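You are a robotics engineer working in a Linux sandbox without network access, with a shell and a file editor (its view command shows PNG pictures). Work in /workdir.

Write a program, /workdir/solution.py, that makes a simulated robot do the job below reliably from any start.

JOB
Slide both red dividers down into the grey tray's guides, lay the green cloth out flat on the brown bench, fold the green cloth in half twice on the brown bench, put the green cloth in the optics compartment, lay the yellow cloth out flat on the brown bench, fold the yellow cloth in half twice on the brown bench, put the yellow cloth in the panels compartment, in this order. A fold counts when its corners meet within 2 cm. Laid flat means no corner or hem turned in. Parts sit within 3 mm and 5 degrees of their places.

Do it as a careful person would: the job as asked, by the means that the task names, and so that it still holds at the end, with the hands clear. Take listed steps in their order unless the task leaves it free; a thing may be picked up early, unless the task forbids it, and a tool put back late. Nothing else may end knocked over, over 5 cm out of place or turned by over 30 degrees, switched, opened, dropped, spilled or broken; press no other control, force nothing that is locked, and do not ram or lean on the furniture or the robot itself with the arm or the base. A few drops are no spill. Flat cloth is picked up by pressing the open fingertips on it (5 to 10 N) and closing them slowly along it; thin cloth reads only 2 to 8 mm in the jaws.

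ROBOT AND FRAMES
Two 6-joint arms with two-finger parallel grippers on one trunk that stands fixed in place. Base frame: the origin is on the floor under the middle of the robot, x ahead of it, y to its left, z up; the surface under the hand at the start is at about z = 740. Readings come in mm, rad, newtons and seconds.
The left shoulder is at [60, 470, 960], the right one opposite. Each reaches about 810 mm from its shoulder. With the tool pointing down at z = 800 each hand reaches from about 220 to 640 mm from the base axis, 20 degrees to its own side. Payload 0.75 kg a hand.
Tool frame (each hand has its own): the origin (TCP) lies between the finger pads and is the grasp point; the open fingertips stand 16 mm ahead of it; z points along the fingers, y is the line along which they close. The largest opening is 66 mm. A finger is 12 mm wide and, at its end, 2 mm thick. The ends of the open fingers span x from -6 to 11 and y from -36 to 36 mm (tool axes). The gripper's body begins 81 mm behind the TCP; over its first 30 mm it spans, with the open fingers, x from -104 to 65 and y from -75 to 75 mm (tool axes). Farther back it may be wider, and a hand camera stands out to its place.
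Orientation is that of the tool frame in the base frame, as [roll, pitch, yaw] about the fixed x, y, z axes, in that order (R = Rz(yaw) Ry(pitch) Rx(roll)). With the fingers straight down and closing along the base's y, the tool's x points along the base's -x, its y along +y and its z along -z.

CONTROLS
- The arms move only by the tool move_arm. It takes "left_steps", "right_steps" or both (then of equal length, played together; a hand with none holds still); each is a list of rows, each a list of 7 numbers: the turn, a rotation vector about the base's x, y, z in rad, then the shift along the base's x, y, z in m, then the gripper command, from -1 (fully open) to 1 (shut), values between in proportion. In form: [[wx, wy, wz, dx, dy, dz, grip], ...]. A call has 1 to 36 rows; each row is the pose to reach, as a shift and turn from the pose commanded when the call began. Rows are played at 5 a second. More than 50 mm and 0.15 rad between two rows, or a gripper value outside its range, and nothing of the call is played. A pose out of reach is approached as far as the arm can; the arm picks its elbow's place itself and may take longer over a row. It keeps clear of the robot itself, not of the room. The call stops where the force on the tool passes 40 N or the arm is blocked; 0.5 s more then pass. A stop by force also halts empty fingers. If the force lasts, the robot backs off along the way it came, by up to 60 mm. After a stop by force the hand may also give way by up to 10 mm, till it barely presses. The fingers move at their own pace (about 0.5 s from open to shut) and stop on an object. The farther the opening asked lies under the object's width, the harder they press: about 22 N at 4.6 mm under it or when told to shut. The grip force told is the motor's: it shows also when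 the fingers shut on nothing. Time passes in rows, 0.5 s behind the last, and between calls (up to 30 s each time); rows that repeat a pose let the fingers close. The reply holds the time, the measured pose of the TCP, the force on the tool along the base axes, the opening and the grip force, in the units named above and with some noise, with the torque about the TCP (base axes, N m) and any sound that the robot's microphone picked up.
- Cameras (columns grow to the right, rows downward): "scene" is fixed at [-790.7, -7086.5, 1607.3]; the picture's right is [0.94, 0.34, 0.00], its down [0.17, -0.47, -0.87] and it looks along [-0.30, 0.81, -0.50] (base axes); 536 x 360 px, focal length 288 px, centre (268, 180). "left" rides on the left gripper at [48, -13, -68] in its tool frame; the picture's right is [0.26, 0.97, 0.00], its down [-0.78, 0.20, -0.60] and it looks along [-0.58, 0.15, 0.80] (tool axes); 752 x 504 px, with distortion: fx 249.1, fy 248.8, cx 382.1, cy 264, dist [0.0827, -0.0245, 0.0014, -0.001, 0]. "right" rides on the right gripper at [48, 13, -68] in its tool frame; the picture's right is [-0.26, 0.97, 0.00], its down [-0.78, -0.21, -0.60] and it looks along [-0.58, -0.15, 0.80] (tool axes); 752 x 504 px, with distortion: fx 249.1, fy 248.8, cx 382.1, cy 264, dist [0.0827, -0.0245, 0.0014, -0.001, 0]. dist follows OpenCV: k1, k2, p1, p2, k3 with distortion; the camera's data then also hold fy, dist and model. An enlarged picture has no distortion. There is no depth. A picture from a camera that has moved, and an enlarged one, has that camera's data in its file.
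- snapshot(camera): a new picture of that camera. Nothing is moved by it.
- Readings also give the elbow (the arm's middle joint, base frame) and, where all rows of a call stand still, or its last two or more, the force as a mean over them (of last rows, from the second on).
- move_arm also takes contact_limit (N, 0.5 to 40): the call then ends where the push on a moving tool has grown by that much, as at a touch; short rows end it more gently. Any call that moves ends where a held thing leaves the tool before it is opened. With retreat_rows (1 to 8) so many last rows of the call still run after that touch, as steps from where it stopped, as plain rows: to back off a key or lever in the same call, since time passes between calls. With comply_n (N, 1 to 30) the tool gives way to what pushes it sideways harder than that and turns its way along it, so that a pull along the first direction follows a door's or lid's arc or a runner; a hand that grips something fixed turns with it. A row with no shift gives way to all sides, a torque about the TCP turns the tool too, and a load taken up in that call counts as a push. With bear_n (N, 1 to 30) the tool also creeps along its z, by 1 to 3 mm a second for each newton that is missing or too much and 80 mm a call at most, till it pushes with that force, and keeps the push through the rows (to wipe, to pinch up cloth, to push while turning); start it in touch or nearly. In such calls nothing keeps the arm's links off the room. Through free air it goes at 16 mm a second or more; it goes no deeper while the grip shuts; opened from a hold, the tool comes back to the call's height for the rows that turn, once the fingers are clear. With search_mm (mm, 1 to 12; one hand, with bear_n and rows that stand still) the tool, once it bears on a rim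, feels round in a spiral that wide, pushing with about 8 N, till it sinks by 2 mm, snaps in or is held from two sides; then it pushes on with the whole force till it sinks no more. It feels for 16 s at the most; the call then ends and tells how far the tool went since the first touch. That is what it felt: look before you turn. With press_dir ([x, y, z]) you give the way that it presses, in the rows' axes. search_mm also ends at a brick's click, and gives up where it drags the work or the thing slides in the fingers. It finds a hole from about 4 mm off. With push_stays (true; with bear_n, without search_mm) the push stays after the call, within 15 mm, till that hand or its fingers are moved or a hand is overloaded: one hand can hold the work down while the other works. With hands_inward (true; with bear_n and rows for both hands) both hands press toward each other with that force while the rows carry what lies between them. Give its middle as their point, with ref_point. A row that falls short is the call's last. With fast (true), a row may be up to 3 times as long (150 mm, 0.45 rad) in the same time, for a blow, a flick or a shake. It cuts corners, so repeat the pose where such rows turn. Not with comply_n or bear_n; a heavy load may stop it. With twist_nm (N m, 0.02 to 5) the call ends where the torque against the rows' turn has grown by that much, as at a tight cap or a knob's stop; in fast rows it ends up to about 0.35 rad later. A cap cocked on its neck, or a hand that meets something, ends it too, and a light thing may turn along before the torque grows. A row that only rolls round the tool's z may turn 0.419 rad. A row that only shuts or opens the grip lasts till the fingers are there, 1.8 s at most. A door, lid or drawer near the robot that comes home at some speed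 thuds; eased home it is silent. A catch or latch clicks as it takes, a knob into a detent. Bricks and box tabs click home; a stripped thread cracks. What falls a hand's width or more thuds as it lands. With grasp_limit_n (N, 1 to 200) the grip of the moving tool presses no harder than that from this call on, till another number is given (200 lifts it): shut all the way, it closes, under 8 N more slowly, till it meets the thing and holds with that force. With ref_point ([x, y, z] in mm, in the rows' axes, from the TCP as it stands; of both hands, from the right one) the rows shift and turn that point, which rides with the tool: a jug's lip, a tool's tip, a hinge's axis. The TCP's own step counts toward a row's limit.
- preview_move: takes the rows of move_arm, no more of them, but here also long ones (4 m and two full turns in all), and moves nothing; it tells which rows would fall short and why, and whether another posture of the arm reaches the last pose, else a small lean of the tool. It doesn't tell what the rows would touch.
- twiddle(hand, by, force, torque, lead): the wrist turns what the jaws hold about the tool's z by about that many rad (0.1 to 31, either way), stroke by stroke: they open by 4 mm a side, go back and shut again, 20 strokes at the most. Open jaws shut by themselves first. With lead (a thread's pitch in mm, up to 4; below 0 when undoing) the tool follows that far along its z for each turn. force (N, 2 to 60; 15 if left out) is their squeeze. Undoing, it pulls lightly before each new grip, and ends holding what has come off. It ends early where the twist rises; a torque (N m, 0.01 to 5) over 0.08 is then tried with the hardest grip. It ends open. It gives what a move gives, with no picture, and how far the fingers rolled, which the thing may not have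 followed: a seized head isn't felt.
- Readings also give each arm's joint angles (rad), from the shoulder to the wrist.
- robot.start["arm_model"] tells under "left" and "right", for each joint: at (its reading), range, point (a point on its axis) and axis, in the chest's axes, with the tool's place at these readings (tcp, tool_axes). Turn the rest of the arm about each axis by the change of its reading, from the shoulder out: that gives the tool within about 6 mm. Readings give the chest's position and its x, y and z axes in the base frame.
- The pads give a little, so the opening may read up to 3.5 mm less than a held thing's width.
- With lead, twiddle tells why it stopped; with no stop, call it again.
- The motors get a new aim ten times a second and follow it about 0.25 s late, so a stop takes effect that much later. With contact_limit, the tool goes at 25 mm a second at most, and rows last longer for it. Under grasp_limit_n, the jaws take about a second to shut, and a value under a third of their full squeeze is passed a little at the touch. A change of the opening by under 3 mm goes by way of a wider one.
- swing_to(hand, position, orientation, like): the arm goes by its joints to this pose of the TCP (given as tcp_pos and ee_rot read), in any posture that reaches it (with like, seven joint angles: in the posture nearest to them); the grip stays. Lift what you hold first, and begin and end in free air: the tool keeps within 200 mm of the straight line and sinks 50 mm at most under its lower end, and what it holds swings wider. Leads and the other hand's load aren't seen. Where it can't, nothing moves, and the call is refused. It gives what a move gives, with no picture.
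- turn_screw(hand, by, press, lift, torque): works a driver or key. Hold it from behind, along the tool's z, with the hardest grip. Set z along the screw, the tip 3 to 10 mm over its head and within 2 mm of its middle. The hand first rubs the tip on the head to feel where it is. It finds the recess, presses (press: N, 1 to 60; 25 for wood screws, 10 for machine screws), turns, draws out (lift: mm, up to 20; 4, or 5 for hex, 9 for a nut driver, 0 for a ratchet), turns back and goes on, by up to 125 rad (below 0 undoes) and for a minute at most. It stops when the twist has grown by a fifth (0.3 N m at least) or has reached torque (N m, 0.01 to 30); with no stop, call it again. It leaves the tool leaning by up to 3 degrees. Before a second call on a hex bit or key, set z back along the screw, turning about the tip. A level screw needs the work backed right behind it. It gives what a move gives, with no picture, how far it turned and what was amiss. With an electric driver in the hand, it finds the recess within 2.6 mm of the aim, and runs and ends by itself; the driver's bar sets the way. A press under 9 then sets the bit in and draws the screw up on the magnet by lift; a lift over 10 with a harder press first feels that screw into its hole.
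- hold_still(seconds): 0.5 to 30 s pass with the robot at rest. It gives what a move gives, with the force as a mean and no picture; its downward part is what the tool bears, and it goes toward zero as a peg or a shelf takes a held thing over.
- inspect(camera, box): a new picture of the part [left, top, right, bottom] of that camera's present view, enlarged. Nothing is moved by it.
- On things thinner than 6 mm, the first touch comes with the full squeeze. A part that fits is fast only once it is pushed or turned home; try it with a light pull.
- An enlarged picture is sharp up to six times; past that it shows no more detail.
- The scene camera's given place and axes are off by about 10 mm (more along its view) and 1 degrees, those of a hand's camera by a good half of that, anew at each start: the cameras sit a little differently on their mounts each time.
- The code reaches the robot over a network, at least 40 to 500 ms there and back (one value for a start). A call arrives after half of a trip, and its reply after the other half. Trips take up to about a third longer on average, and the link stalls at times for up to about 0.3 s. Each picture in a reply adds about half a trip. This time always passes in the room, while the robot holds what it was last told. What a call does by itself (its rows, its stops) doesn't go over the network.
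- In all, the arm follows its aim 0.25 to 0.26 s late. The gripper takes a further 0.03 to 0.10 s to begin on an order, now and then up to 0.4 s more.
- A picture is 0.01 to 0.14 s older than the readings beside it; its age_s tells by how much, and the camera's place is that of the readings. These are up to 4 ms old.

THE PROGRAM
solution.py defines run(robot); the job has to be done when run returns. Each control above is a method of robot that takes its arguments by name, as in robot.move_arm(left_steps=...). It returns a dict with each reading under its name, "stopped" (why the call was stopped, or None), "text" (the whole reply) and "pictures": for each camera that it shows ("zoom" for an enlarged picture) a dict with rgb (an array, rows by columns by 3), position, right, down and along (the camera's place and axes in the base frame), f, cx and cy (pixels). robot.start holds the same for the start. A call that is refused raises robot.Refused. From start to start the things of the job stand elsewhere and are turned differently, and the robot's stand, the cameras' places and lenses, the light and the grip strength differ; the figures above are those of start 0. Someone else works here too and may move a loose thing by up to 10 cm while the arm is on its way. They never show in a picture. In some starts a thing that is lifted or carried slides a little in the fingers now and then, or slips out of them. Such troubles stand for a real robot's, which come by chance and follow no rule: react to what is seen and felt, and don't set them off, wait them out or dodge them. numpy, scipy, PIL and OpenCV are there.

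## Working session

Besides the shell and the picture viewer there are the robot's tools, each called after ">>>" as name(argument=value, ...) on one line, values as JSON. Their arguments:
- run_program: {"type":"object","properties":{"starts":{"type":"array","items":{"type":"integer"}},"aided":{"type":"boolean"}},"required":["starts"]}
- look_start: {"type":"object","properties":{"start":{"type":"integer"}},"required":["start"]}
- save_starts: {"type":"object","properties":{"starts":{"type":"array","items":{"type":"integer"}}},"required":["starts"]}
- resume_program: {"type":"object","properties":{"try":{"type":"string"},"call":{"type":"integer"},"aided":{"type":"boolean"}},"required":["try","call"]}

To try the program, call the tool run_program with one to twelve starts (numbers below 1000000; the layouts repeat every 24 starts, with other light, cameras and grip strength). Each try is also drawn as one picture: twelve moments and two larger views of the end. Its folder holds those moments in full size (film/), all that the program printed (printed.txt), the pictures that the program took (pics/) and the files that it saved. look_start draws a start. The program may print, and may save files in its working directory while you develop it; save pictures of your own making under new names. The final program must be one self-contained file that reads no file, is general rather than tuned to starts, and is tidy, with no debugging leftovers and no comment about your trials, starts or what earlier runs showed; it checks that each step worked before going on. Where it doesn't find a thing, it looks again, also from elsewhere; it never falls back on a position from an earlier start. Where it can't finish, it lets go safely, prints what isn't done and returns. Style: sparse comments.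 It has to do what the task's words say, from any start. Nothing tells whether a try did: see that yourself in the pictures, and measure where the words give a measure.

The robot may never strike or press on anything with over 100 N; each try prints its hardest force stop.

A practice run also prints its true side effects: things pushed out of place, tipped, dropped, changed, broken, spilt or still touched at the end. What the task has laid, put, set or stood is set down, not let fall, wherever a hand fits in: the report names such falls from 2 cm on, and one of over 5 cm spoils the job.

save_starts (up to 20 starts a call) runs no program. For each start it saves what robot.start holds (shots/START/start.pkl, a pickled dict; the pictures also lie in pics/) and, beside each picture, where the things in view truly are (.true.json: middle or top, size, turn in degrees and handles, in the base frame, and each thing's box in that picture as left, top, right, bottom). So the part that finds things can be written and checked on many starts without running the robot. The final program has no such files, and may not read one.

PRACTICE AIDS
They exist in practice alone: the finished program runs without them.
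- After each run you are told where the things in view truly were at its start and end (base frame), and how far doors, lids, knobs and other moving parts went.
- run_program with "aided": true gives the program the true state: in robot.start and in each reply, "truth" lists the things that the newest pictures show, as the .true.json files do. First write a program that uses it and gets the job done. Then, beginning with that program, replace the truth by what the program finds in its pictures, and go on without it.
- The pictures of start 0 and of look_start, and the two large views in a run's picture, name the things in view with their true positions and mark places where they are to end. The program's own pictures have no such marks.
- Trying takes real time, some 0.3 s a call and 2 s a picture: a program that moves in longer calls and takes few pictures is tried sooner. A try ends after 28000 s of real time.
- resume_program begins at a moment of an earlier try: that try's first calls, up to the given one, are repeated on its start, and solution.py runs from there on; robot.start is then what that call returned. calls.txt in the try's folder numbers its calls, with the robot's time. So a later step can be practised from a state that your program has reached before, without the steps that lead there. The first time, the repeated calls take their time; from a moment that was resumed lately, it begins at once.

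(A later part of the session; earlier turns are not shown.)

```bash
cd /workdir; cat src/p7_sheet.py src/p8_hands.py
```

```text
CLOTH_SIDE = 262.0


class Tip:
    """A point that stands out of a silhouette."""

    def __init__(self, index, xy, outward, angle):
        self.index, self.xy, self.outward, self.angle, self.held = index, xy, outward, angle, False
        # Where a fold crosses a hem the outline is blunt; a corner is square or sharper.
        self.trust = 0.5 * np.clip((2.2 - angle) / 0.55, 0.1, 1)


class Sheet:
    """A cloth's silhouette on the bench, with its outline anticlockwise at every mm."""

    def __init__(self, views, colour, tray, centre, reach=380.0, cell=1.5, height=2.0):
        self.views, self.colour, self.plan = views, colour, Plan(centre, reach, cell)
        cloth, bare = np.zeros((2,) + self.plan.xy.shape[:2], bool)
        on_tray = tray.clearance(self.plan.xy) < 4
        for view in views:
            masks, laid = view.masks(), self.plan.lookup(view, height)
            cloth |= laid(masks[colour])
            bare |= laid(masks["wood"] & ~masks[colour]) | on_tray & laid(~masks[colour] & ~view.fingers(3))
        parts = blobs(opened(cloth & ~bare, 1), 300 / cell ** 2)
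        if not parts:
            raise Failure(f"the {colour} cloth isn't in sight")
        self.mask = parts[0]
        self.outline = evenly_spaced(self.plan.world(max(contours(self.mask, cv2.RETR_EXTERNAL), key=len)[::-1]))
        self.sure = sample(grown(bare, 5 / cell), self.plan.cells(self.outline))
        self.points = self.plan.xy[self.mask]
        self.centre, self.cover = self.points.mean(0), len(self.points) * (cell / CLOTH_SIDE) ** 2

    def tips(self, *first):
        """The outline's convex points: those of the indices given, then the sharpest first."""
        loop, tips = self.outline, []
        chords = [(np.roll(loop, span, 0) - loop, np.roll(loop, -span, 0) - loop) for span in (14, 28)]
        angles = np.mean([(heading(back) - heading(on)) % (2 * np.pi) for back, on in chords], 0)
        for i in [*first, *np.argsort(angles)]:
            if angles[i] > 2.5 and len(tips) > 2:
                break
            if all(abs(wrap(i - tip.index, len(loop))) > 35 for tip in tips):
                tips.append(Tip(i, loop[i], -unit(unit(chords[1][0][i]) + unit(chords[1][1][i])), angles[i]))
        return tips

    def waviness(self, a, b):
        """How far the outline strays from the straight line, from one tip on to another."""
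        part = np.roll(self.outline, -a.index, 0)[:(b.index - a.index) % len(self.outline)]
        return np.abs((part - a.xy) @ across(unit(b.xy - a.xy))).max()

    def measures(self):
        """The corners of its quadrangle, the sides' lengths, and how far the outline keeps off each corner."""
        corners = quadrangle(self.outline)
        return corners, norm(np.roll(corners, -1, 0) - corners), norm(self.outline[:, None] - corners).min(0)

    def edge(self, index):
        """A point of the outline, and the way out of the cloth there."""
        before, point, after = self.outline[(index + np.array([-10, 0, 10])) % len(self.outline)]
        return point, across(unit(before - after))

    def rim_seen(self, view):
        """Where a view shows the cloth's edge against the bench."""
        masks = view.masks()
        pixels = np.vstack([np.zeros((0, 2))] + contours(masks[self.colour]))
        keep = sample(grown(masks["wood"] & ~masks[self.colour], 4) & ~view.fingers(5), pixels) & view.shows(pixels, 3)
        return view.on_plane(pixels[keep], 2.0)[:, :2]

    def motion_seen(self, views, xy, radius, spread, shift=(0.0, 0.0)):
        """How the outline round this point has moved, as a function of points, and how well it fits then."""
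        points = np.vstack([self.rim_seen(view) for view in views])
        points = points[norm(points - xy - shift) < radius]
        points = points[np.unique(np.rint(points / 1.5), axis=0, return_index=True)[1]]
        normals = across(unit(np.roll(self.outline, 3, 0) - np.roll(self.outline, -3, 0)))
        x = start = np.r_[shift, 0]

        def undone(y):
            return xy + (points - xy - y[:2]) @ rot_z(y[2])[:2, :2]

        for scale in (16, 8, 4, 2, 1.5) if len(points) > 15 else ():
            nearest = norm(undone(x)[:, None] - self.outline).argmin(1)
            x = robust_fit(lambda y: ((undone(y) - self.outline[nearest]) * normals[nearest]).sum(1), x, spread,
                           scale, start, 20 / len(points) * max(1, scale / 3) ** 2, steps=2)
        misfit = np.median(norm(undone(x) - self.outline[nearest])) if len(points) > 15 else np.inf
        trace("motion", x[:2], np.degrees(x[2]), misfit, len(points))  #dbg
        return lambda point: xy + x[:2] + rot_z(x[2])[:2, :2] @ (point - xy), misfit


def evenly_spaced(loop):
    loop = gaussian_filter1d(loop, 1.0, axis=0, mode="wrap")
    loop = np.vstack([loop, loop[:1]])
    way = np.r_[0, np.cumsum(norm(np.diff(loop, axis=0)))]
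    at = np.arange(0, way[-1])
    return np.stack([np.interp(at, way, loop[:, 0]), np.interp(at, way, loop[:, 1])], 1)


def quadrangle(outline):
    """The corners of the four lines that follow an outline best: far left, near left, near right, far right."""
    centre, yaw, half = rectangle(outline)
    if abs(yaw) > np.pi / 4:
        yaw, half = wrap(yaw, np.pi / 2), half[::-1]
    lines = []
    for k in range(4):
        normal = direction(yaw + k * np.pi / 2)
        along, out = (outline - centre) @ across(normal), (outline - centre) @ normal
        keep = (np.abs(along) < 0.85 * half[1 - k % 2]) & (out > 0.6 * half[k % 2])
        x = vec(half[k % 2], 0)
        for scale in (10, 4, 2):
            x = robust_fit(lambda y: out[keep] - y[0] - y[1] * along[keep], x, [50, 0.3], scale, prior=x)
        lines.append(np.r_[normal - x[1] * across(normal), x[0]])
    return np.array([centre + np.linalg.solve([a[:2], b[:2]], [a[2], b[2]]) for a, b in zip(lines, lines[1:] + lines[:1])])


def overshoot(outline, corners):
    """How far an outline stands out of a quadrangle."""
    return ((corners - outline[:, None]) * across(unit(np.roll(corners, -1, 0) - corners))).sum(2).max()


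def hang_length(view, colour, top):
    """How far a cloth hangs below the point that holds it."""
    parts = blobs(view.masks()[colour], 60)
    if not parts:
        raise Failure(f"the {colour} cloth isn't in sight")
    rays, facing = view.rays(np.vstack(contours(parts[0]))) @ view.R.T, unit((top - view.p) * [1, 1, 0])
    points = view.p + rays * ((top - view.p) @ facing / np.maximum(rays @ facing, 1e-3))[:, None]
    return top[2] - points[:, 2].min()
PINCH_PUSH, SMOOTH_PUSH = 7.0, 5.0
SCOOP_GAP = 8.0
MOST_TILT = 0.3
LIFTED_X = 385.0
CORNER_INSET = 13
# How deep a hem, the doubled cloth's end and the folded cloth are scooped, and how far they then stand out of the hand.
HEM_DEPTH, HEM_OVERHANG = 24.0, 17.0
END_DEPTH, END_OVERHANG = 26.0, 6.0
PACK_DEPTH, PACK_OVERHANG = 20.0, 14.0


class Grip:
    """A way to take cloth: the open fingers stand either side of xy, along the line jaw.

    In a scoop the finger that jaw points to stands a step lower, on the bare bench, and pushes the
    edge, with all its layers, against the other one. Fingers that both stand on cloth take its top layer.
    """

    def __init__(self, xy, jaw, opening, strictness=1.0, steps=(0.0, 0.0), facing=(0.0, 0.0), trust=0.0):
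        self.xy, self.jaw, self.opening, self.strictness, self.steps = xy, jaw, opening, strictness, steps
        self.facing, self.trust, self.scoops = facing, trust, any(steps)


def scoop(edge, outward, depth, facing=(0.0, 0.0), steps=(1.0, 0.0)):
    return Grip(edge - outward * (depth - SCOOP_GAP) / 2, outward, depth + SCOOP_GAP, 3.5, steps, facing, 1.0)


def tilt_turn(outward, step, opening):
    """The turn that sets the outer finger this step lower."""
    return rot(min(step / max(opening, 1), MOST_TILT) * np.cross(UP, outward))


def hem_grips(sheet, first, last):
    """Scoops at both ends of the hem between these indices of the outline, the hands facing each other."""
    along, grips = unit(sheet.outline[last] - sheet.outline[first]), []
    for index, way in ((first, 1), (last, -1)):
        edge, outward = sheet.edge(index + way * CORNER_INSET)[0], sheet.edge(index + way * 24)[1]
        grips.append(scoop(edge, unit(outward - across(along)), HEM_DEPTH, way * along))
    return grips


def tip_grip(tip):
    return Grip(tip.xy - 15 * tip.outward, across(tip.outward), 38, trust=tip.trust)


def top_grip(tip):
    return Grip(tip.xy - 38 * tip.outward, across(tip.outward), 44, 0.5, trust=tip.trust)


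class Hands:
    """The ways of taking, carrying and laying down cloth."""

    def __init__(self, cell):
        self.cell = cell

    def grip_poses(self, arm, grip):
        """Costs and poses with the jaws level, as near to the grip's line as the reach allows."""
        tip, facing, options = raised(grip.xy), heading(across(grip.jaw)), []
        for yaw in facing + np.arange(24) * np.pi / 12:
            for lean in (0, 0.15, -0.15, 0.3, -0.3, 0.45, -0.45, 0.6, -0.6):
                cost = grip.strictness * abs(wrap(yaw - facing, np.pi)) + 1.5 * abs(abs(lean) - 0.3 * (not grip.scoops)) \
                    + 0.15 * abs(wrap(yaw - arm.bearing(tip)))
                R = tool_rotation(yaw, lean * direction(yaw))
                if cost < 3.6 and direction(yaw) @ grip.facing >= 0 and min(arm.ease(tip, R), arm.ease(tip + 30 * UP, R)) > 0.25 \
                        and self.can_stand(tip, R, grip.opening):
                    options.append((cost, tip, R))
        return sorted(options, key=lambda option: option[0])

    def can_stand(self, tip, R, opening):
        """Whether both fingers are on the bench or in the tray, with nothing of the hand on the tray's rim."""
        scene = self.cell.scene
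        fingers = tip + np.array([[x, side * (opening / 2 + y), z] for side in (1, -1)
                                  for x, y, z in ((5, 2, 0), (-5, 2, 0), (-20, 17, -38), (13, 17, -38))]) @ R.T
        body = tip + np.array([[x, y, -97] for x in (-104, 65) for y in (-60, 0, 60)]) @ R.T
        gaps = scene.tray.clearance(fingers)
        return (gaps.min() > 4 or gaps.max() < -8) and scene.bench.clearance(fingers[[0, 1, 4, 5]]).max() < 2 \
            and np.maximum(scene.tray.clearance(body), body[:, 2] - BENCH_Z - 50).min() > 4

    def plan(self, grips):
        """The cost of the best poses for these grips that keep the arms apart, and the poses; or None."""
        cell = self.cell
        left, right = ([(cost, (tip, R), arm.spheres(tip, R)) for cost, tip, R in
                        (self.grip_poses(arm, grips[arm])[:40] if arm in grips else [(0, *cell.rest_pose(arm))])]
                       for arm in cell.arms)
        for a, b in sorted(((a, b) for a in left for b in right), key=lambda pair: pair[0][0] + pair[1][0]):
            if spheres_gap(a[2], b[2]) > 25:
                return a[0] + b[0], {arm: pose for arm, pose in zip(cell.arms, (a[1], b[1])) if arm in grips}
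        return None

    def take(self, grips, sheet=None, floor=0.0, push=PINCH_PUSH):
        """Takes the cloth with these grips; a hand that misses tries again, wider.

        Given the sheet, a close look first makes sure that it still lies as it did.
        """
        cell, plan = self.cell, self.plan(grips)
        if not plan:
            raise Failure("the cloth is out of reach")
        idle = {arm: cell.rest_pose(arm) for arm in cell.arms}
        for wider in (0, 5, 12):
            poses, openings, outwards = {}, {}, {}
            for arm, (tip, R) in plan[1].items():
                if not wider or not self.holds(arm):
                    outward = outwards[arm] = grips[arm].scoops * np.sign(R[:2, 1] @ grips[arm].jaw) * R[:, 1]
                    openings[arm] = min(grips[arm].opening + wider, MAX_OPENING)
                    poses[arm] = tip + floor * UP - outward * wider / 2, tilt_turn(outward, grips[arm].steps[0], openings[arm]) @ R
            if poses:
                cell.go(idle | {arm: (tip + 30 * UP, R, openings[arm]) for arm, (tip, R) in poses.items()}, height=90, rest=1)
                if sheet:
                    poses = {arm: (tip + self.shift(sheet, arm, tip), R) for arm, (tip, R) in poses.items()}
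                self.pinch(poses, outwards, {arm: grips[arm].steps for arm in poses}, push)
            idle = {}
        trace_miss(self, grips)  #dbg
        self.check_hold(grips)

    def shift(self, sheet, arm, tip):
        moved, misfit = sheet.motion_seen([self.cell.snap(arm)], tip[:2], 40, [4, 4, 0.02])
        shift = moved(tip[:2]) - tip[:2]
        if misfit > 4 or norm(shift) > 16:
            raise Failure("the cloth has moved")
        return np.r_[shift, 0]

    def pinch(self, poses, outwards, steps, push):
        """Presses the open fingertips down, closes them, in a scoop toward the inner one, and lifts a little."""
        cell, above = self.cell, {arm: (tip + 12 * UP, R) for arm, (tip, R) in poses.items()}
        cell.move({arm: [pose] for arm, pose in above.items()}, step=14, rest=1)
        cell.settle(above, within=1.3, tries=2)
        cell.move({arm: [(tip + (2 + 5 * norm(R[:2, 2])) * UP, R)] for arm, (tip, R) in poses.items()},
                  step=5, rest=2, push=push)
        slides, tracks = {arm: -outwards[arm] * arm.opening / 2 for arm in poses}, {arm: [] for arm in poses}
        rows = max(int(arm.opening / (2.7 if any(steps[arm]) else 5)) for arm in poses)
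        for arm in poses:
            level = tilt_turn(outwards[arm], outwards[arm] @ arm.pose[1][:, 1] * -arm.pose[1][2, 1], 1).T @ arm.read_R
            for share in np.minimum(np.arange(1, rows + 3) / rows, 1):
                R = tilt_turn(outwards[arm], np.interp(share, [0, 1], steps[arm]), max((1 - share) * arm.opening, 12)) @ level
                tracks[arm].append((arm.read_p + share * slides[arm] + (arm.read_R - R) @ TIP, R, (1 - share) * arm.opening, push))
        cell.play(tracks)
        trace("closed", [((arm.tip - poses[arm][0] - slides[arm]).round(1).tolist(), arm.width) for arm in poses])  #dbg
        cell.move({arm: [(tip + 1.2 * slides[arm] + 20 * UP, R)] for arm, (tip, R) in poses.items()}, step=7, rest=1)
        trace("took", [(arm.name[0], arm.width, int(np.degrees(yaw_and_lean(R)[0])), round(float(norm(yaw_and_lean(R)[1])), 2)) for arm, (tip, R) in poses.items()])  #dbg

    @staticmethod
    def holds(arm):
        return arm.opening == 0 and arm.width > 0.5

    def check_hold(self, arms):
        for arm in arms:
            if not self.holds(arm):
                raise Failure(f"the {arm.name} hand doesn't hold the cloth")

    @staticmethod
    def held_pose(arm, tip, yaw, lean=(0.0, 0.0), wanted=0.6):
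        lean = min(lean[0], (tip[0] - STAND_FRONT - 94) / 100), lean[1]
        R = arm.reaching(tip, yaw, max_lean=0.95, lean=lean, wanted=wanted)
        if R is None:
            raise Failure(f"the cloth is out of the {arm.name} hand's reach")
        return tip, R

    def release(self, arms, outward, sweep=20.0):
        """Opens toward the held edge, then wipes it over while rising."""
        paths, outward = {}, np.r_[outward, 0]
        for arm in arms:
            tip, R = arm.pose
            opened_at = tip + 9 * outward + 2 * UP
            paths[arm] = [(*self.held_pose(arm, opened_at + shift, *yaw_and_lean(R), wanted=0.3), 20)
                          for shift in (0, sweep * outward + 12 * UP, sweep * outward + 60 * UP)]
        self.cell.move({arm: path[:1] for arm, path in paths.items()}, step=3.5, rest=1)
        self.cell.move({arm: path[1:] for arm, path in paths.items()}, step=11)

    def smooth(self, poses, outwards, reach=34.0):
        """Holds the cloth down with one finger while the other one strokes its edge flat."""
        cell = self.cell
        ways = {arm: np.sign(R[:2, 1] @ outwards[arm]) * R[:, 1] for arm, (_, R) in poses.items()}
        poses = {arm: (tip, tilt_turn(ways[arm], -2.5, reach) @ R) for arm, (tip, R) in poses.items()}
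        cell.move({arm: [(tip + 35 * UP, R, 0), (tip + 12 * UP, R)] for arm, (tip, R) in poses.items()}, step=14, rest=1)
        cell.move({arm: [(tip + (3 + 5 * norm(R[:2, 2])) * UP, R)] for arm, (tip, R) in poses.items()}, step=5, rest=2, push=SMOOTH_PUSH)
        openings = np.minimum(np.arange(5, reach + 12, 5), reach)
        cell.play({arm: [(arm.read_p + (ways[arm] / 2 + 0.03 * UP) * w, arm.read_R, w, SMOOTH_PUSH) for w in openings] for arm in poses})
        cell.move({arm: [(arm.tip + 40 * UP, R)] for arm, (tip, R) in poses.items()}, step=12)

    def smooth_here(self, spots, outward):
        """Smooths from these spots, with the hands turned as they are."""
        poses = {}
        for arm, xy in spots.items():
            yaw = yaw_and_lean(arm.pose[1])[0]
            R = arm.reaching(raised(xy), yaw, wanted=0.25, outward=direction(yaw) * np.sign(direction(yaw - arm.bearing(xy))[0]))
            if R is not None:
                poses[arm] = raised(xy), R
        if poses:
            self.smooth(poses, dict.fromkeys(poses, outward))

    def pair_poses(self, middle, span, yaws, turn=0.0, lean=(0.0, 0.0)):
        """Both hands this far apart, the left one at left when turn is 0, their fingers leaning inward."""
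        way = across(direction(turn))
        for inward in np.interp(span, [140, 230], [0.5, 0.2]) + np.arange(5) * 0.1:
            poses = {arm: self.held_pose(arm, middle + np.r_[way, 0] * arm.side * span / 2, yaws[arm],
                                         np.array(lean) - way * arm.side * inward) for arm in self.cell.arms}
            if hands_gap(*poses.values()) > 22:
                break
        return poses

    def move_pair(self, steps, **options):
        self.cell.move({arm: [poses[arm] for poses in steps] for arm in self.cell.arms}, **options)

    def lift_pair(self, middle):
        """Carries what both hands hold to hang across the robot's front; gives the hands' yaws there."""
        left, right = arms = self.cell.arms
        start, span = (left.tip + right.tip) / 2, norm(left.tip - right.tip)
        turn = wrap(heading(left.tip - right.tip) - np.pi / 2)
        now = {arm: arm.bearing(arm.tip) + wrap(yaw_and_lean(arm.pose[1])[0] - arm.bearing(arm.tip)) for arm in arms}
        rise = {arm: self.held_pose(arm, raised(arm.tip, 70), *yaw_and_lean(arm.pose[1])) for arm in arms}
        for kept in (1, 0.6, 0.3, 0):
            yaws = {arm: arm.side * np.clip(arm.side * kept * (now[arm] - turn), -2.4, 0.9) for arm in arms}
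            with suppress(Failure):
                steps = [self.pair_poses(start + (middle - start) * vec(share, share, high), span,
                                         {arm: now[arm] + share * (yaws[arm] - now[arm]) for arm in arms}, turn * (1 - share))
                         for share, high in ((0.15, 0.6), (0.45, 0.9), (0.75, 1), (1, 1))]
                self.move_pair([rise] + steps, step=26)
                trace("lifted", kept, np.degrees([turn, *yaws.values()]).round(), span, left.width, right.width)  #dbg
                return yaws
        raise Failure("the hands can't lift the cloth together")

    def pair_way(self, way, y, yaws):
        """Poses along (x, height, forward lean), with the hands turned toward the front if they must be."""
        span = norm(self.cell.left.tip - self.cell.right.tip)
        for share in (1, 0.6, 0.3, 0):
            with suppress(Failure):
                steps = [self.pair_poses(raised((x, y), height), span, {arm: share * yaws[arm] for arm in yaws}, lean=(lean, 0))
                         for x, height, lean in way]
                if min(hands_gap(*poses.values()) for poses in steps) > 10:
                    return steps
        raise Failure("the hands can't lay the cloth together")

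    def fling(self, y, near, yaws):
        """Swings the hanging cloth forward and brings it down toward the robot, trailing."""
        steps = self.pair_way([(LIFTED_X, 300, 0.4), (505, 300, 0.45), (628, 300, 0.5), (628, 300, 0.5), (540, 217, 0.5),
                               (451, 133, 0.5), (near + 70, 50, 0.4), (near + 22, 16, 0.15), (near, 10, 0)], y, yaws)
        self.move_pair(steps[:1], rest=2)
        self.move_pair(steps[1:-2], step=140, turn=0.4, fast=True)
        self.move_pair(steps[-2:], step=18, rest=1)

    def drape(self, y, edge, far, yaws):
        """Lets the cloth down in front of the bench and draws it up over the edge, so that it trails flat."""
        steps = self.pair_way([(edge - 28, 300, -0.4), (edge - 20, 165, -0.5), (edge + 45, 85, -0.5), (edge + 130, 38, -0.35),
                               (far - 30, 16, -0.1), (far, 11, 0)], y, yaws)
        self.move_pair(steps, step=26, rest=1)

    def stretch(self, most):
        """Draws the hands apart step by step till the cloth holds them back."""
        left, right = arms = self.cell.arms
        way, span = unit(left.tip - right.tip), norm(left.tip - right.tip)
        if span > most - 12:
            return
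        for _ in range(14):
            self.cell.move({arm: [(arm.tip + arm.side * 9 * way, arm.pose[1])] for arm in arms}, step=5)
            before, span = span, norm(left.tip - right.tip)
            if span - before < 9 or span > most - 9 or not all(map(self.holds, arms)):
                break
        self.cell.move({arm: [(arm.tip - arm.side * (18 - span + before) / 2 * way, arm.pose[1])] for arm in arms})
        trace("stretch", span, norm(left.tip - right.tip), left.width, right.width)  #dbg
```

```bash
cd /workdir; cat src/p9_cloth.py src/p4_cell.py
```

```text
class Spreader:
    """Finds one cloth and brings it to lie flat in front of the robot."""

    def __init__(self, cell, colour, views):
        self.cell, self.colour, self.hands = cell, colour, Hands(cell)
        self.edge = cell.scene.bench.corners()[:, 0].min()
        self.random = np.random.default_rng(0)
        # Where the hands last let go, and how likely it was a corner that they held.
        self.marks = []
        self.best, self.stale, self.missed, self.strokes = 0.0, 0, 0, 0
        self.locate(views)

    def locate(self, views):
        scene = self.cell.scene
        self.where = Sheet(views, self.colour, scene.tray, scene.bench.centre, reach=(400, 650), cell=4, height=10).centre

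    def beside_tray(self, width):
        """The y nearest to the robot's middle at which something this wide lies clear of the tray."""
        return max(self.cell.scene.tray.corners()[:, 1].max() + 25 + width / 2, 0)

    @property
    def place(self):
        """The middle of the flat cloth."""
        return vec(max(self.edge + 13, 280) + CLOTH_SIDE / 2, self.beside_tray(CLOTH_SIDE))

    def look(self, reach=230):
        """The cloth as both cameras see it from above."""
        cell = self.cell
        for attempt in range(4):
            cell.go({arm: (*cell.viewpoint(arm, raised(self.where)), MAX_OPENING) for arm in cell.arms}, rest=1)
            views = [cell.snap(arm, ring(self.where, reach) if reach < 400 else None) for arm in cell.arms]
            try:
                sheet = Sheet(views, self.colour, cell.scene.tray, self.where)
            except Failure:
                self.locate(cell.look_round())
            else:
                inside = norm(sheet.outline - self.where).max() < reach + 10
                self.where = sheet.centre
                if inside or sheet.sure.mean() > 0.97 or attempt > 1:
                    trace_sheet(self, sheet)  #dbg
                    return sheet
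            reach = 400
        raise Failure(f"the {self.colour} cloth isn't in sight")

    def rated_tips(self, sheet):
        """The tips. What hung lowest is a corner, and now lies farthest from where the hands let go."""
        first = []
        if self.marks:
            offsets, span = sheet.outline - self.marks[0][0], self.marks[-1][0] - self.marks[0][0]
            first = [np.argmax(np.abs(offsets @ across(span)) if span.any() else norm(offsets))]
        tips = sheet.tips(*first)
        for xy, trust in self.marks:
            tip = min(tips, key=lambda tip: norm(tip.xy - xy))
            if norm(tip.xy - xy) < 75:
                tip.trust, tip.held = max(0.8 * trust, 0.2) * np.interp(tip.angle, [1.8, 2.4], [1, 0.5]), True
        if first and not tips[0].held:
            tips[0].trust = np.interp(tips[0].angle, [1.9, 2.5], [1, 0.5])
        return tips[:7]

    def choose_pair(self, sheet, least, doubt):
        """Grips at the two tips that are most likely the ends of one hem, or None."""
        options, doubled = [], sheet.cover < 0.58
        for a, b in permutations(self.rated_tips(sheet), 2):
            length, stray = norm(b.xy - a.xy), sheet.waviness(a, b)
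            # A square corner of a doubled cloth may be two corners.
            grips = [(top_grip if doubled and tip.angle > 1.25 and not tip.held else tip_grip)(tip) for tip in (a, b)]
            worth = a.trust * b.trust * np.interp(length, [140, 200, 245, 280, 310], [0.3, 0.7, 1, 1, 0.6])
            flaws = stray / 30 + abs(length - CLOTH_SIDE) / 40 + np.maximum(vec(a.angle, b.angle) - 1.75, 0).sum()
            if a.held and b.held and doubled:
                worth *= 0.3
            elif flaws < 2 and doubled:
                worth += (2 - flaws) * max(a.trust, b.trust) / 2
            elif flaws < 2 and min(a.angle, b.angle) > 1.0:
                options.append((worth + 2 - flaws, hem_grips(sheet, a.index, b.index)))
            options.append((worth, grips))
        options = [(worth * np.exp(doubt * self.random.normal()), grips) for worth, grips in options
                   if worth > least and norm(grips[0].xy - grips[1].xy) > 135]
        for worth, grips in sorted(options, key=lambda option: -option[0])[:10]:
            choices = [dict(zip(self.cell.arms, order)) for order in (grips, grips[::-1])
                       if unit(order[0].xy - order[1].xy)[1] > -0.35]
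            plans = [(plan[0], choice) for choice in choices for plan in [self.hands.plan(choice)] if plan]
            trace("pair" if plans else "no way", worth, [(g.xy.round().tolist(), g.opening, round(float(g.trust), 2)) for g in grips])  #dbg
            if plans:
                return min(plans, key=lambda plan: plan[0])[1]
        return None

    def lay(self, grips, sheet):
        """Lifts the cloth with both hands and lays it down, in the direction that doesn't turn a held hem over."""
        cell, hands = self.cell, self.hands
        left, right = (grips[arm] for arm in cell.arms)
        by_hem = left.scoops
        outward = vec(-1 if by_hem and left.jaw @ across(left.xy - right.xy) > 0 else 1, 0)
        hands.take(grips, sheet if by_hem else None)
        trace_cloth(self, "took")  #dbg
        self.marks = []
        yaws = hands.lift_pair(raised((LIFTED_X, self.place[1]), 300))
        hands.check_hold(grips)
        if by_hem:
            yaws = {arm: -arm.side * np.pi / 2 for arm in yaws}
        hands.stretch(CLOTH_SIDE - 2 * CORNER_INSET if by_hem else 1.35 * CLOTH_SIDE)
        hands.check_hold(grips)
        y = self.beside_tray(norm(cell.left.tip - cell.right.tip) + (2 * CORNER_INSET if by_hem else 70))
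        x = self.place[0] + outward[0] * (CLOTH_SIDE / 2 - HEM_DEPTH + 2) if by_hem else self.edge + 300
        if outward[0] > 0:
            hands.drape(y, self.edge, x, yaws)
        else:
            hands.fling(y, x, yaws)
        trace_cloth(self, f"laid {outward[0]}")  #dbg
        self.marks = [(arm.tip[:2], grips[arm].trust) for arm in cell.arms]
        self.where = vec(x, y) - 105 * outward
        hands.release(cell.arms, outward, 12)

    def lift_by_tip(self, sheet, arm, missed=0):
        """Takes a tip with one hand, or a heap by its middle, and lifts the cloth clear of the bench."""
        tray = self.cell.scene.tray
        tips = sorted(self.rated_tips(sheet), key=lambda tip: -tip.trust * norm(tip.xy - sheet.centre) * self.random.uniform(1, 1.3))
        grips = [(top_grip if missed % 2 or tip.angle > 1.3 else tip_grip)(tip) for tip in tips]
        spots = [sheet.centre] + [(sheet.centre + tip.xy) / 2 for tip in tips]
        if tray.clearance(sheet.centre) < 30:
            spots = sorted(sheet.points[::7], key=lambda xy: norm(compartments(tray) - xy).min())[:1] + spots
        heap = [Grip(xy, across(direction(arm.bearing(xy))), 60, 0.3) for xy in spots]
        for grip in heap + grips if missed > 1 or tray.clearance(sheet.centre) < 0 else grips + heap:
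            in_tray = tray.clearance(grip.xy) < 0
            if (not in_tray or norm(compartments(tray) - grip.xy).min() < 40) and self.hands.plan({arm: grip}):
                break
        else:
            raise Failure(f"the {self.colour} cloth is out of reach")
        self.hands.take({arm: grip}, floor=in_tray * (TRAY_FLOOR - BENCH_Z))
        self.marks = []
        inward = arm.shoulder[:2] + direction(arm.bearing(arm.tip)) * np.clip(norm((arm.tip - arm.shoulder)[:2]), 330, 560)
        inward[0] = max(inward[0], self.edge + 90)
        self.cell.move({arm: [self.hands.held_pose(arm, raised(arm.tip, 170), *yaw_and_lean(arm.pose[1])),
                              self.hands.held_pose(arm, raised(inward, 365), arm.bearing(arm.tip))]}, step=30)
        self.hands.check_hold([arm])
        return grip.trust

    def draw_out(self, arm, trust=0.3):
        """Lays the cloth that hangs from this hand out in a line that both hands reach."""
        cell, hands, way = self.cell, self.hands, vec(0, arm.side)
        start = vec(self.place[0] - 5, self.beside_tray(200) - 85 if arm is cell.left else self.beside_tray(400) + 130)
        top = raised(start, 365)
        cell.move({arm: [hands.held_pose(arm, raised(arm.tip, 365), arm.bearing(arm.tip)), hands.held_pose(arm, top, arm.bearing(top))],
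                   cell.other(arm): [(*cell.viewpoint(cell.other(arm), raised(start, 110), height=300, back=350), MAX_OPENING)]},
                  step=30, rest=3)
        hands.check_hold([arm])
        length = np.clip(hang_length(cell.snap(cell.other(arm)), self.colour, arm.tip), 170, 360)
        trace("hang", length, true_cloth(self.colour) and I(arm.tip[2] - true_cloth(self.colour)[0][:, 2]))  #dbg
        path = [(0, min(length + 15, 365)), (25, length - 20), (0.6 * length, 0.42 * length), (length, 30), (length + 25, 8)]
        cell.move({arm: [hands.held_pose(arm, raised(start + way * far, height), arm.bearing(start), -0.4 * way * far / length)
                         for far, height in path]}, step=22, rest=1)
        self.marks = [(arm.tip[:2], trust)]
        self.where = start + way * (length / 2 + 25)
        hands.release([arm], way)

    def make_room(self, other_cloth):
        """Moves this cloth out of the way of the work on the other one."""
        cell, arm = self.cell, self.cell.left
        zones = [Box(raised((self.place[0] + 100, self.beside_tray(400))), np.eye(3), [265, 195, 1]),
                 Box(raised(self.place + [-20, 140]), np.eye(3), [90, 200, 1])]
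        for attempt in range(5):
            sheet = self.look()
            if min(zone.clearance(sheet.outline).min() for zone in zones) > 10 - 15 * attempt:
                return
            grid = Plan(cell.scene.bench.centre, (350, 600), 15).xy.reshape(-1, 2)
            grid = grid[np.abs(norm(grid - arm.shoulder[:2]) - 490) < 130]
            room = np.min([zone.clearance(grid) for zone in zones]
                          + [norm(grid - other_cloth) - 90, -cell.scene.bench.clearance(grid)], 0)
            goal = grid[np.argmax(np.minimum(room, 150) - 0.05 * norm(grid - self.place))]
            trace("park", goal, room.max())  #dbg
            try:
                self.lift_by_tip(sheet, arm, attempt)
                cell.move({arm: [self.hands.held_pose(arm, raised(goal, height), arm.bearing(goal))
                                 for height in (365, 365, 365, 200, 20)]}, step=22, rest=1)
                self.where = goal
            except Failure as failure:
                trace_failure(failure)  #dbg
            self.put_down()

    def lies_square(self, sheet):
        return sheet.cover > 0.94 and np.abs(sheet.measures()[1] - CLOTH_SIDE).max() < 13.5 \
            and norm(sheet.centre - self.place) < 28

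    def lies_flat(self, sheet):
        return self.lies_square(sheet) and sheet.measures()[2].max() < 9

    def smooth_corners(self, sheet):
        """Strokes out the corners that are turned in."""
        cell, (corners, _, gaps) = self.cell, sheet.measures()
        for pair in ((0, 3), (1, 2)):
            grips, reach = {}, min(2.2 * gaps[list(pair)].max() + 14, 62)
            for arm, i in zip(cell.arms, pair):
                if gaps[i] >= 8:
                    outward = unit(corners[i] - sheet.centre)
                    grips[arm] = Grip(corners[i] - reach * outward, outward, reach, 2.5, (1.0, 0.0))
            plan = grips and self.hands.plan(grips)
            if plan:
                cell.go({arm: cell.rest_pose(arm) for arm in cell.arms}
                        | {arm: (tip + 45 * UP, R, 0) for arm, (tip, R) in plan[1].items()}, height=90)
                self.hands.smooth(plan[1], {arm: grip.jaw for arm, grip in grips.items()}, reach + 4)
                trace_cloth(self, "smoothed")  #dbg

    def spread(self, sheet):
        """One step toward lying flat."""
        cell = self.cell
        if not self.strokes and not self.missed and self.lies_square(sheet):
            self.strokes = 1
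            return self.smooth_corners(sheet)
        self.strokes = 0
        self.best, self.stale = (sheet.cover, 0) if sheet.cover > self.best + 0.03 else (self.best, self.stale + 1)
        astray = cell.scene.bench.clearance(sheet.outline).max() > 15 or cell.scene.tray.clearance(sheet.centre) < 30
        grips = None
        if sheet.cover > 0.33 or self.marks:
            least = 0.12 if self.stale < 4 or sheet.cover > 0.7 else 0.9
            grips = self.choose_pair(sheet, least, 0.07 * self.stale + 0.3 * self.missed)
        if grips:
            return self.lay(grips, sheet)
        arm = cell.left if sheet.centre[1] > -60 else cell.right
        self.draw_out(arm, self.lift_by_tip(sheet, arm, self.missed + astray))
        self.best = 0.0

    def put_down(self):
        """Lowers whatever the hands hold to the bench, and lets go."""
        cell, hands = self.cell, self.hands
        holding = [arm for arm in cell.arms if hands.holds(arm)]
        with suppress(Failure):
            if len(holding) == 1 and holding[0].tip[2] > BENCH_Z + 150:
                return self.draw_out(holding[0])
        if holding:
            middle = np.mean([arm.tip for arm in holding], 0)
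            shift = vec(max(self.edge + 0.6 * (middle[2] - BENCH_Z) - middle[0], 0), 0, 0)
            self.where = (middle + shift)[:2]
            with suppress(Failure):
                cell.move({arm: [hands.held_pose(arm, tip, *yaw_and_lean(arm.pose[1])) for tip in
                                 (arm.tip + shift, raised(arm.tip + shift, 14 + 40 * (cell.scene.tray.clearance(arm.tip) < 25)))]
                           for arm in holding}, step=22)
        cell.let_go()
TRAVEL_HEIGHT = 110.0
OVERVIEWS = (0, 4, 7, 8)


def survey_pose(arm, x, y, z, yaw, lean):
    tip = vec(x, y * arm.side, z)
    bearing = arm.bearing(tip)
    return tip, tool_rotation(bearing + arm.side * yaw, lean * direction(bearing))


def compartments(tray):
    """The middles of the two large compartments, the nearer one first."""
    return tray.centre[:2] + np.outer([-1, 1], tray.R[:2, 0]) * np.sign(tray.R[0, 0]) * COMPARTMENT_OFFSET


class Cell(Motion):
    """The robot at its bench: looking, and getting about safely."""

    def __init__(self, robot):
        super().__init__(robot)
        self.scene = None

    def snap(self, arm, around=None):
        """A picture of the arm's camera; given points, only the part that holds them, enlarged."""
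        box = None
        if around is not None:
            blank = View(self.robot.start["pictures"][arm.name], arm)
            blank.told = arm.read_p + arm.read_R @ arm.told_mount[0], arm.read_R @ arm.told_mount[1]
            blank.place()
            pixels, size = blank.project(around), np.array(blank.rgb.shape[1::-1])
            zoom = np.clip((size / np.ptp(pixels, axis=0)).min(), 1, 5)
            corner = np.clip((pixels.min(0) + pixels.max(0) - size / zoom) / 2, 0, size - size / zoom)
            box = [int(c) for c in np.r_[corner, corner + size / zoom]] if zoom > 1.3 else None
        reply = self.robot.inspect(camera=arm.name, box=box) if box else self.robot.snapshot(camera=arm.name)
        if not box:
            arm.follow(reply["pictures"][arm.name])
        view = View(reply["pictures"]["zoom" if box else arm.name], arm)
        trace_view(view, reply, "zoom" if box else "snap")  #dbg
        return view

    def survey(self):
        """Looks round from several postures and fits the scene and the arms' errors."""
        views = []
        for shift in (0.0, 0.3):
            for x, y, z, yaw, lean in SURVEY_POSES:
                self.move({arm: [survey_pose(arm, x, y, z, yaw - shift, lean)] for arm in self.arms}, rest=1)
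                views += [self.snap(arm) for arm in self.arms]
            try:
                self.scene = Scene(self.arms, views)
            except Failure as failure:
                print(failure)
                continue
            if self.scene.misfit < 0.0015 and self.scene.support > 0.6:
                views = [view for i, view in enumerate(views[-2 * len(SURVEY_POSES):]) if i // 2 in OVERVIEWS]
                for view in views:
                    view.place()
                return views
        raise Failure("the bench and the tray couldn't be measured")

    def rest_pose(self, arm):
        tip = vec(330, 330 * arm.side, BENCH_Z + 240)
        return tip, tool_rotation(arm.bearing(tip))

    def park(self, arm):
        if norm(arm.tip - self.rest_pose(arm)[0]) > 30:
            self.go({arm: self.rest_pose(arm)})

    def route(self, arm, tip, R, *opening, height=TRAVEL_HEIGHT):
        """Waypoints that rise to a safe height, cross, and come down to the pose."""
        here, now = arm.pose
        path, level = [], BENCH_Z + height
        if norm(tip[:2] - here[:2]) > 40 or norm(rotvec(R @ now.T)) > 0.5:
            if here[2] < level - 10:
                path.append((raised(here, height), now))
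            if tip[2] < level - 10:
                path.append((raised(tip, height), R, *opening))
        return path + [(tip, R, *opening)]

    def travel(self, goals, height, **options):
        """Moves the hands together, or one after the other where their ways cross."""
        routes = {arm: self.route(arm, *goal, height=height) for arm, goal in goals.items()}
        plans = [routes] + [routes | {late: [late.pose] * len(routes[early]) + routes[late]}
                            for early, late in permutations(routes, 2)]
        for plan in plans[:-1]:
            with suppress(Failure):
                return self.move(plan, **options)
        return self.move(plans[-1], **options)

    def go(self, goals, height=TRAVEL_HEIGHT, **options):
        if not self.travel(goals, height, **options):
            trace("go stopped")  #dbg
            self.move({arm: [(arm.tip + [25 * (stand_gap(*arm.pose) < 20), 0, 30], arm.pose[1])] for arm in goals})
            if not self.travel(goals, height + 30, **options):
                raise Failure("an arm is blocked on its way")

    def viewpoint(self, arm, target, height=430.0, back=230.0):
        """A pose with the camera this high and about this far back, the target clear of the fingers."""
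        sight = unit(vec(-0.27, 0.11 * arm.side, 0.96))
        for extra in range(0, 500, 20):
            way = direction(arm.bearing(target))
            eye = raised(target[:2] - way * (back + extra), height)
            pitch = np.arctan2(back + extra, eye[2] - target[2]) - np.arctan2(-sight[0], sight[2])
            R = tool_rotation(heading(way), pitch * way) @ rot(vec(np.arcsin(sight[1]), 0, 0))
            tip = eye + R @ (TIP - arm.mount[0])
            if arm.ease(tip, R) > 0.3:
                return tip, R
            if norm(eye[:2] - arm.shoulder[:2]) < 330:
                break
        return self.rest_pose(arm)

    def let_go(self):
        """Opens both hands where they are and draws them up and back."""
        for arm in self.arms:
            if arm.opening < 25:
                self.set_opening({arm: 28}, rows=2)
        self.go({arm: (*self.rest_pose(arm), MAX_OPENING) for arm in self.arms})

    def look_round(self):
        """Pictures of the whole working part of the bench."""
        views = []
        for x, y, z, yaw, lean in (SURVEY_POSES[i] for i in OVERVIEWS):
            self.go({arm: survey_pose(arm, x, y, z, yaw, lean) + (MAX_OPENING,) for arm in self.arms}, rest=1)
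            views += [self.snap(arm) for arm in self.arms]
        self.scene.track_tray(views, self.scene.sketch_tray(views))
        return views

    def look_into_tray(self):
        """Two pictures from over the tray's middle, facing either way across it."""
        arm, views = self.right, []
        for _ in range(3):
            for way in sorted((1, -1), key=lambda way: way * (arm.pose[1][:, 0] @ self.scene.tray.R[:, 1])):
                facing = way * self.scene.tray.R[:2, 1]
                tip = raised(self.scene.tray.centre[:2] - 50 * facing - 13 * across(facing), 150)
                R = arm.reaching(tip, heading(facing), lean=-0.15 * facing)
                if R is None:
                    raise Failure("the tray is out of reach")
                self.go({arm: (tip, R, MAX_OPENING)}, rest=1)
                views.append(self.snap(arm))
            if self.scene.track_tray(views[-2:]) < 15:
                break
        return views[-2:]

    def look_at_compartment(self, middle):
        arm = self.right
        self.go({arm: (*self.viewpoint(arm, raised(middle), height=300, back=60), MAX_OPENING)}, rest=1)
        return self.snap(arm, ring(middle, 130))
```

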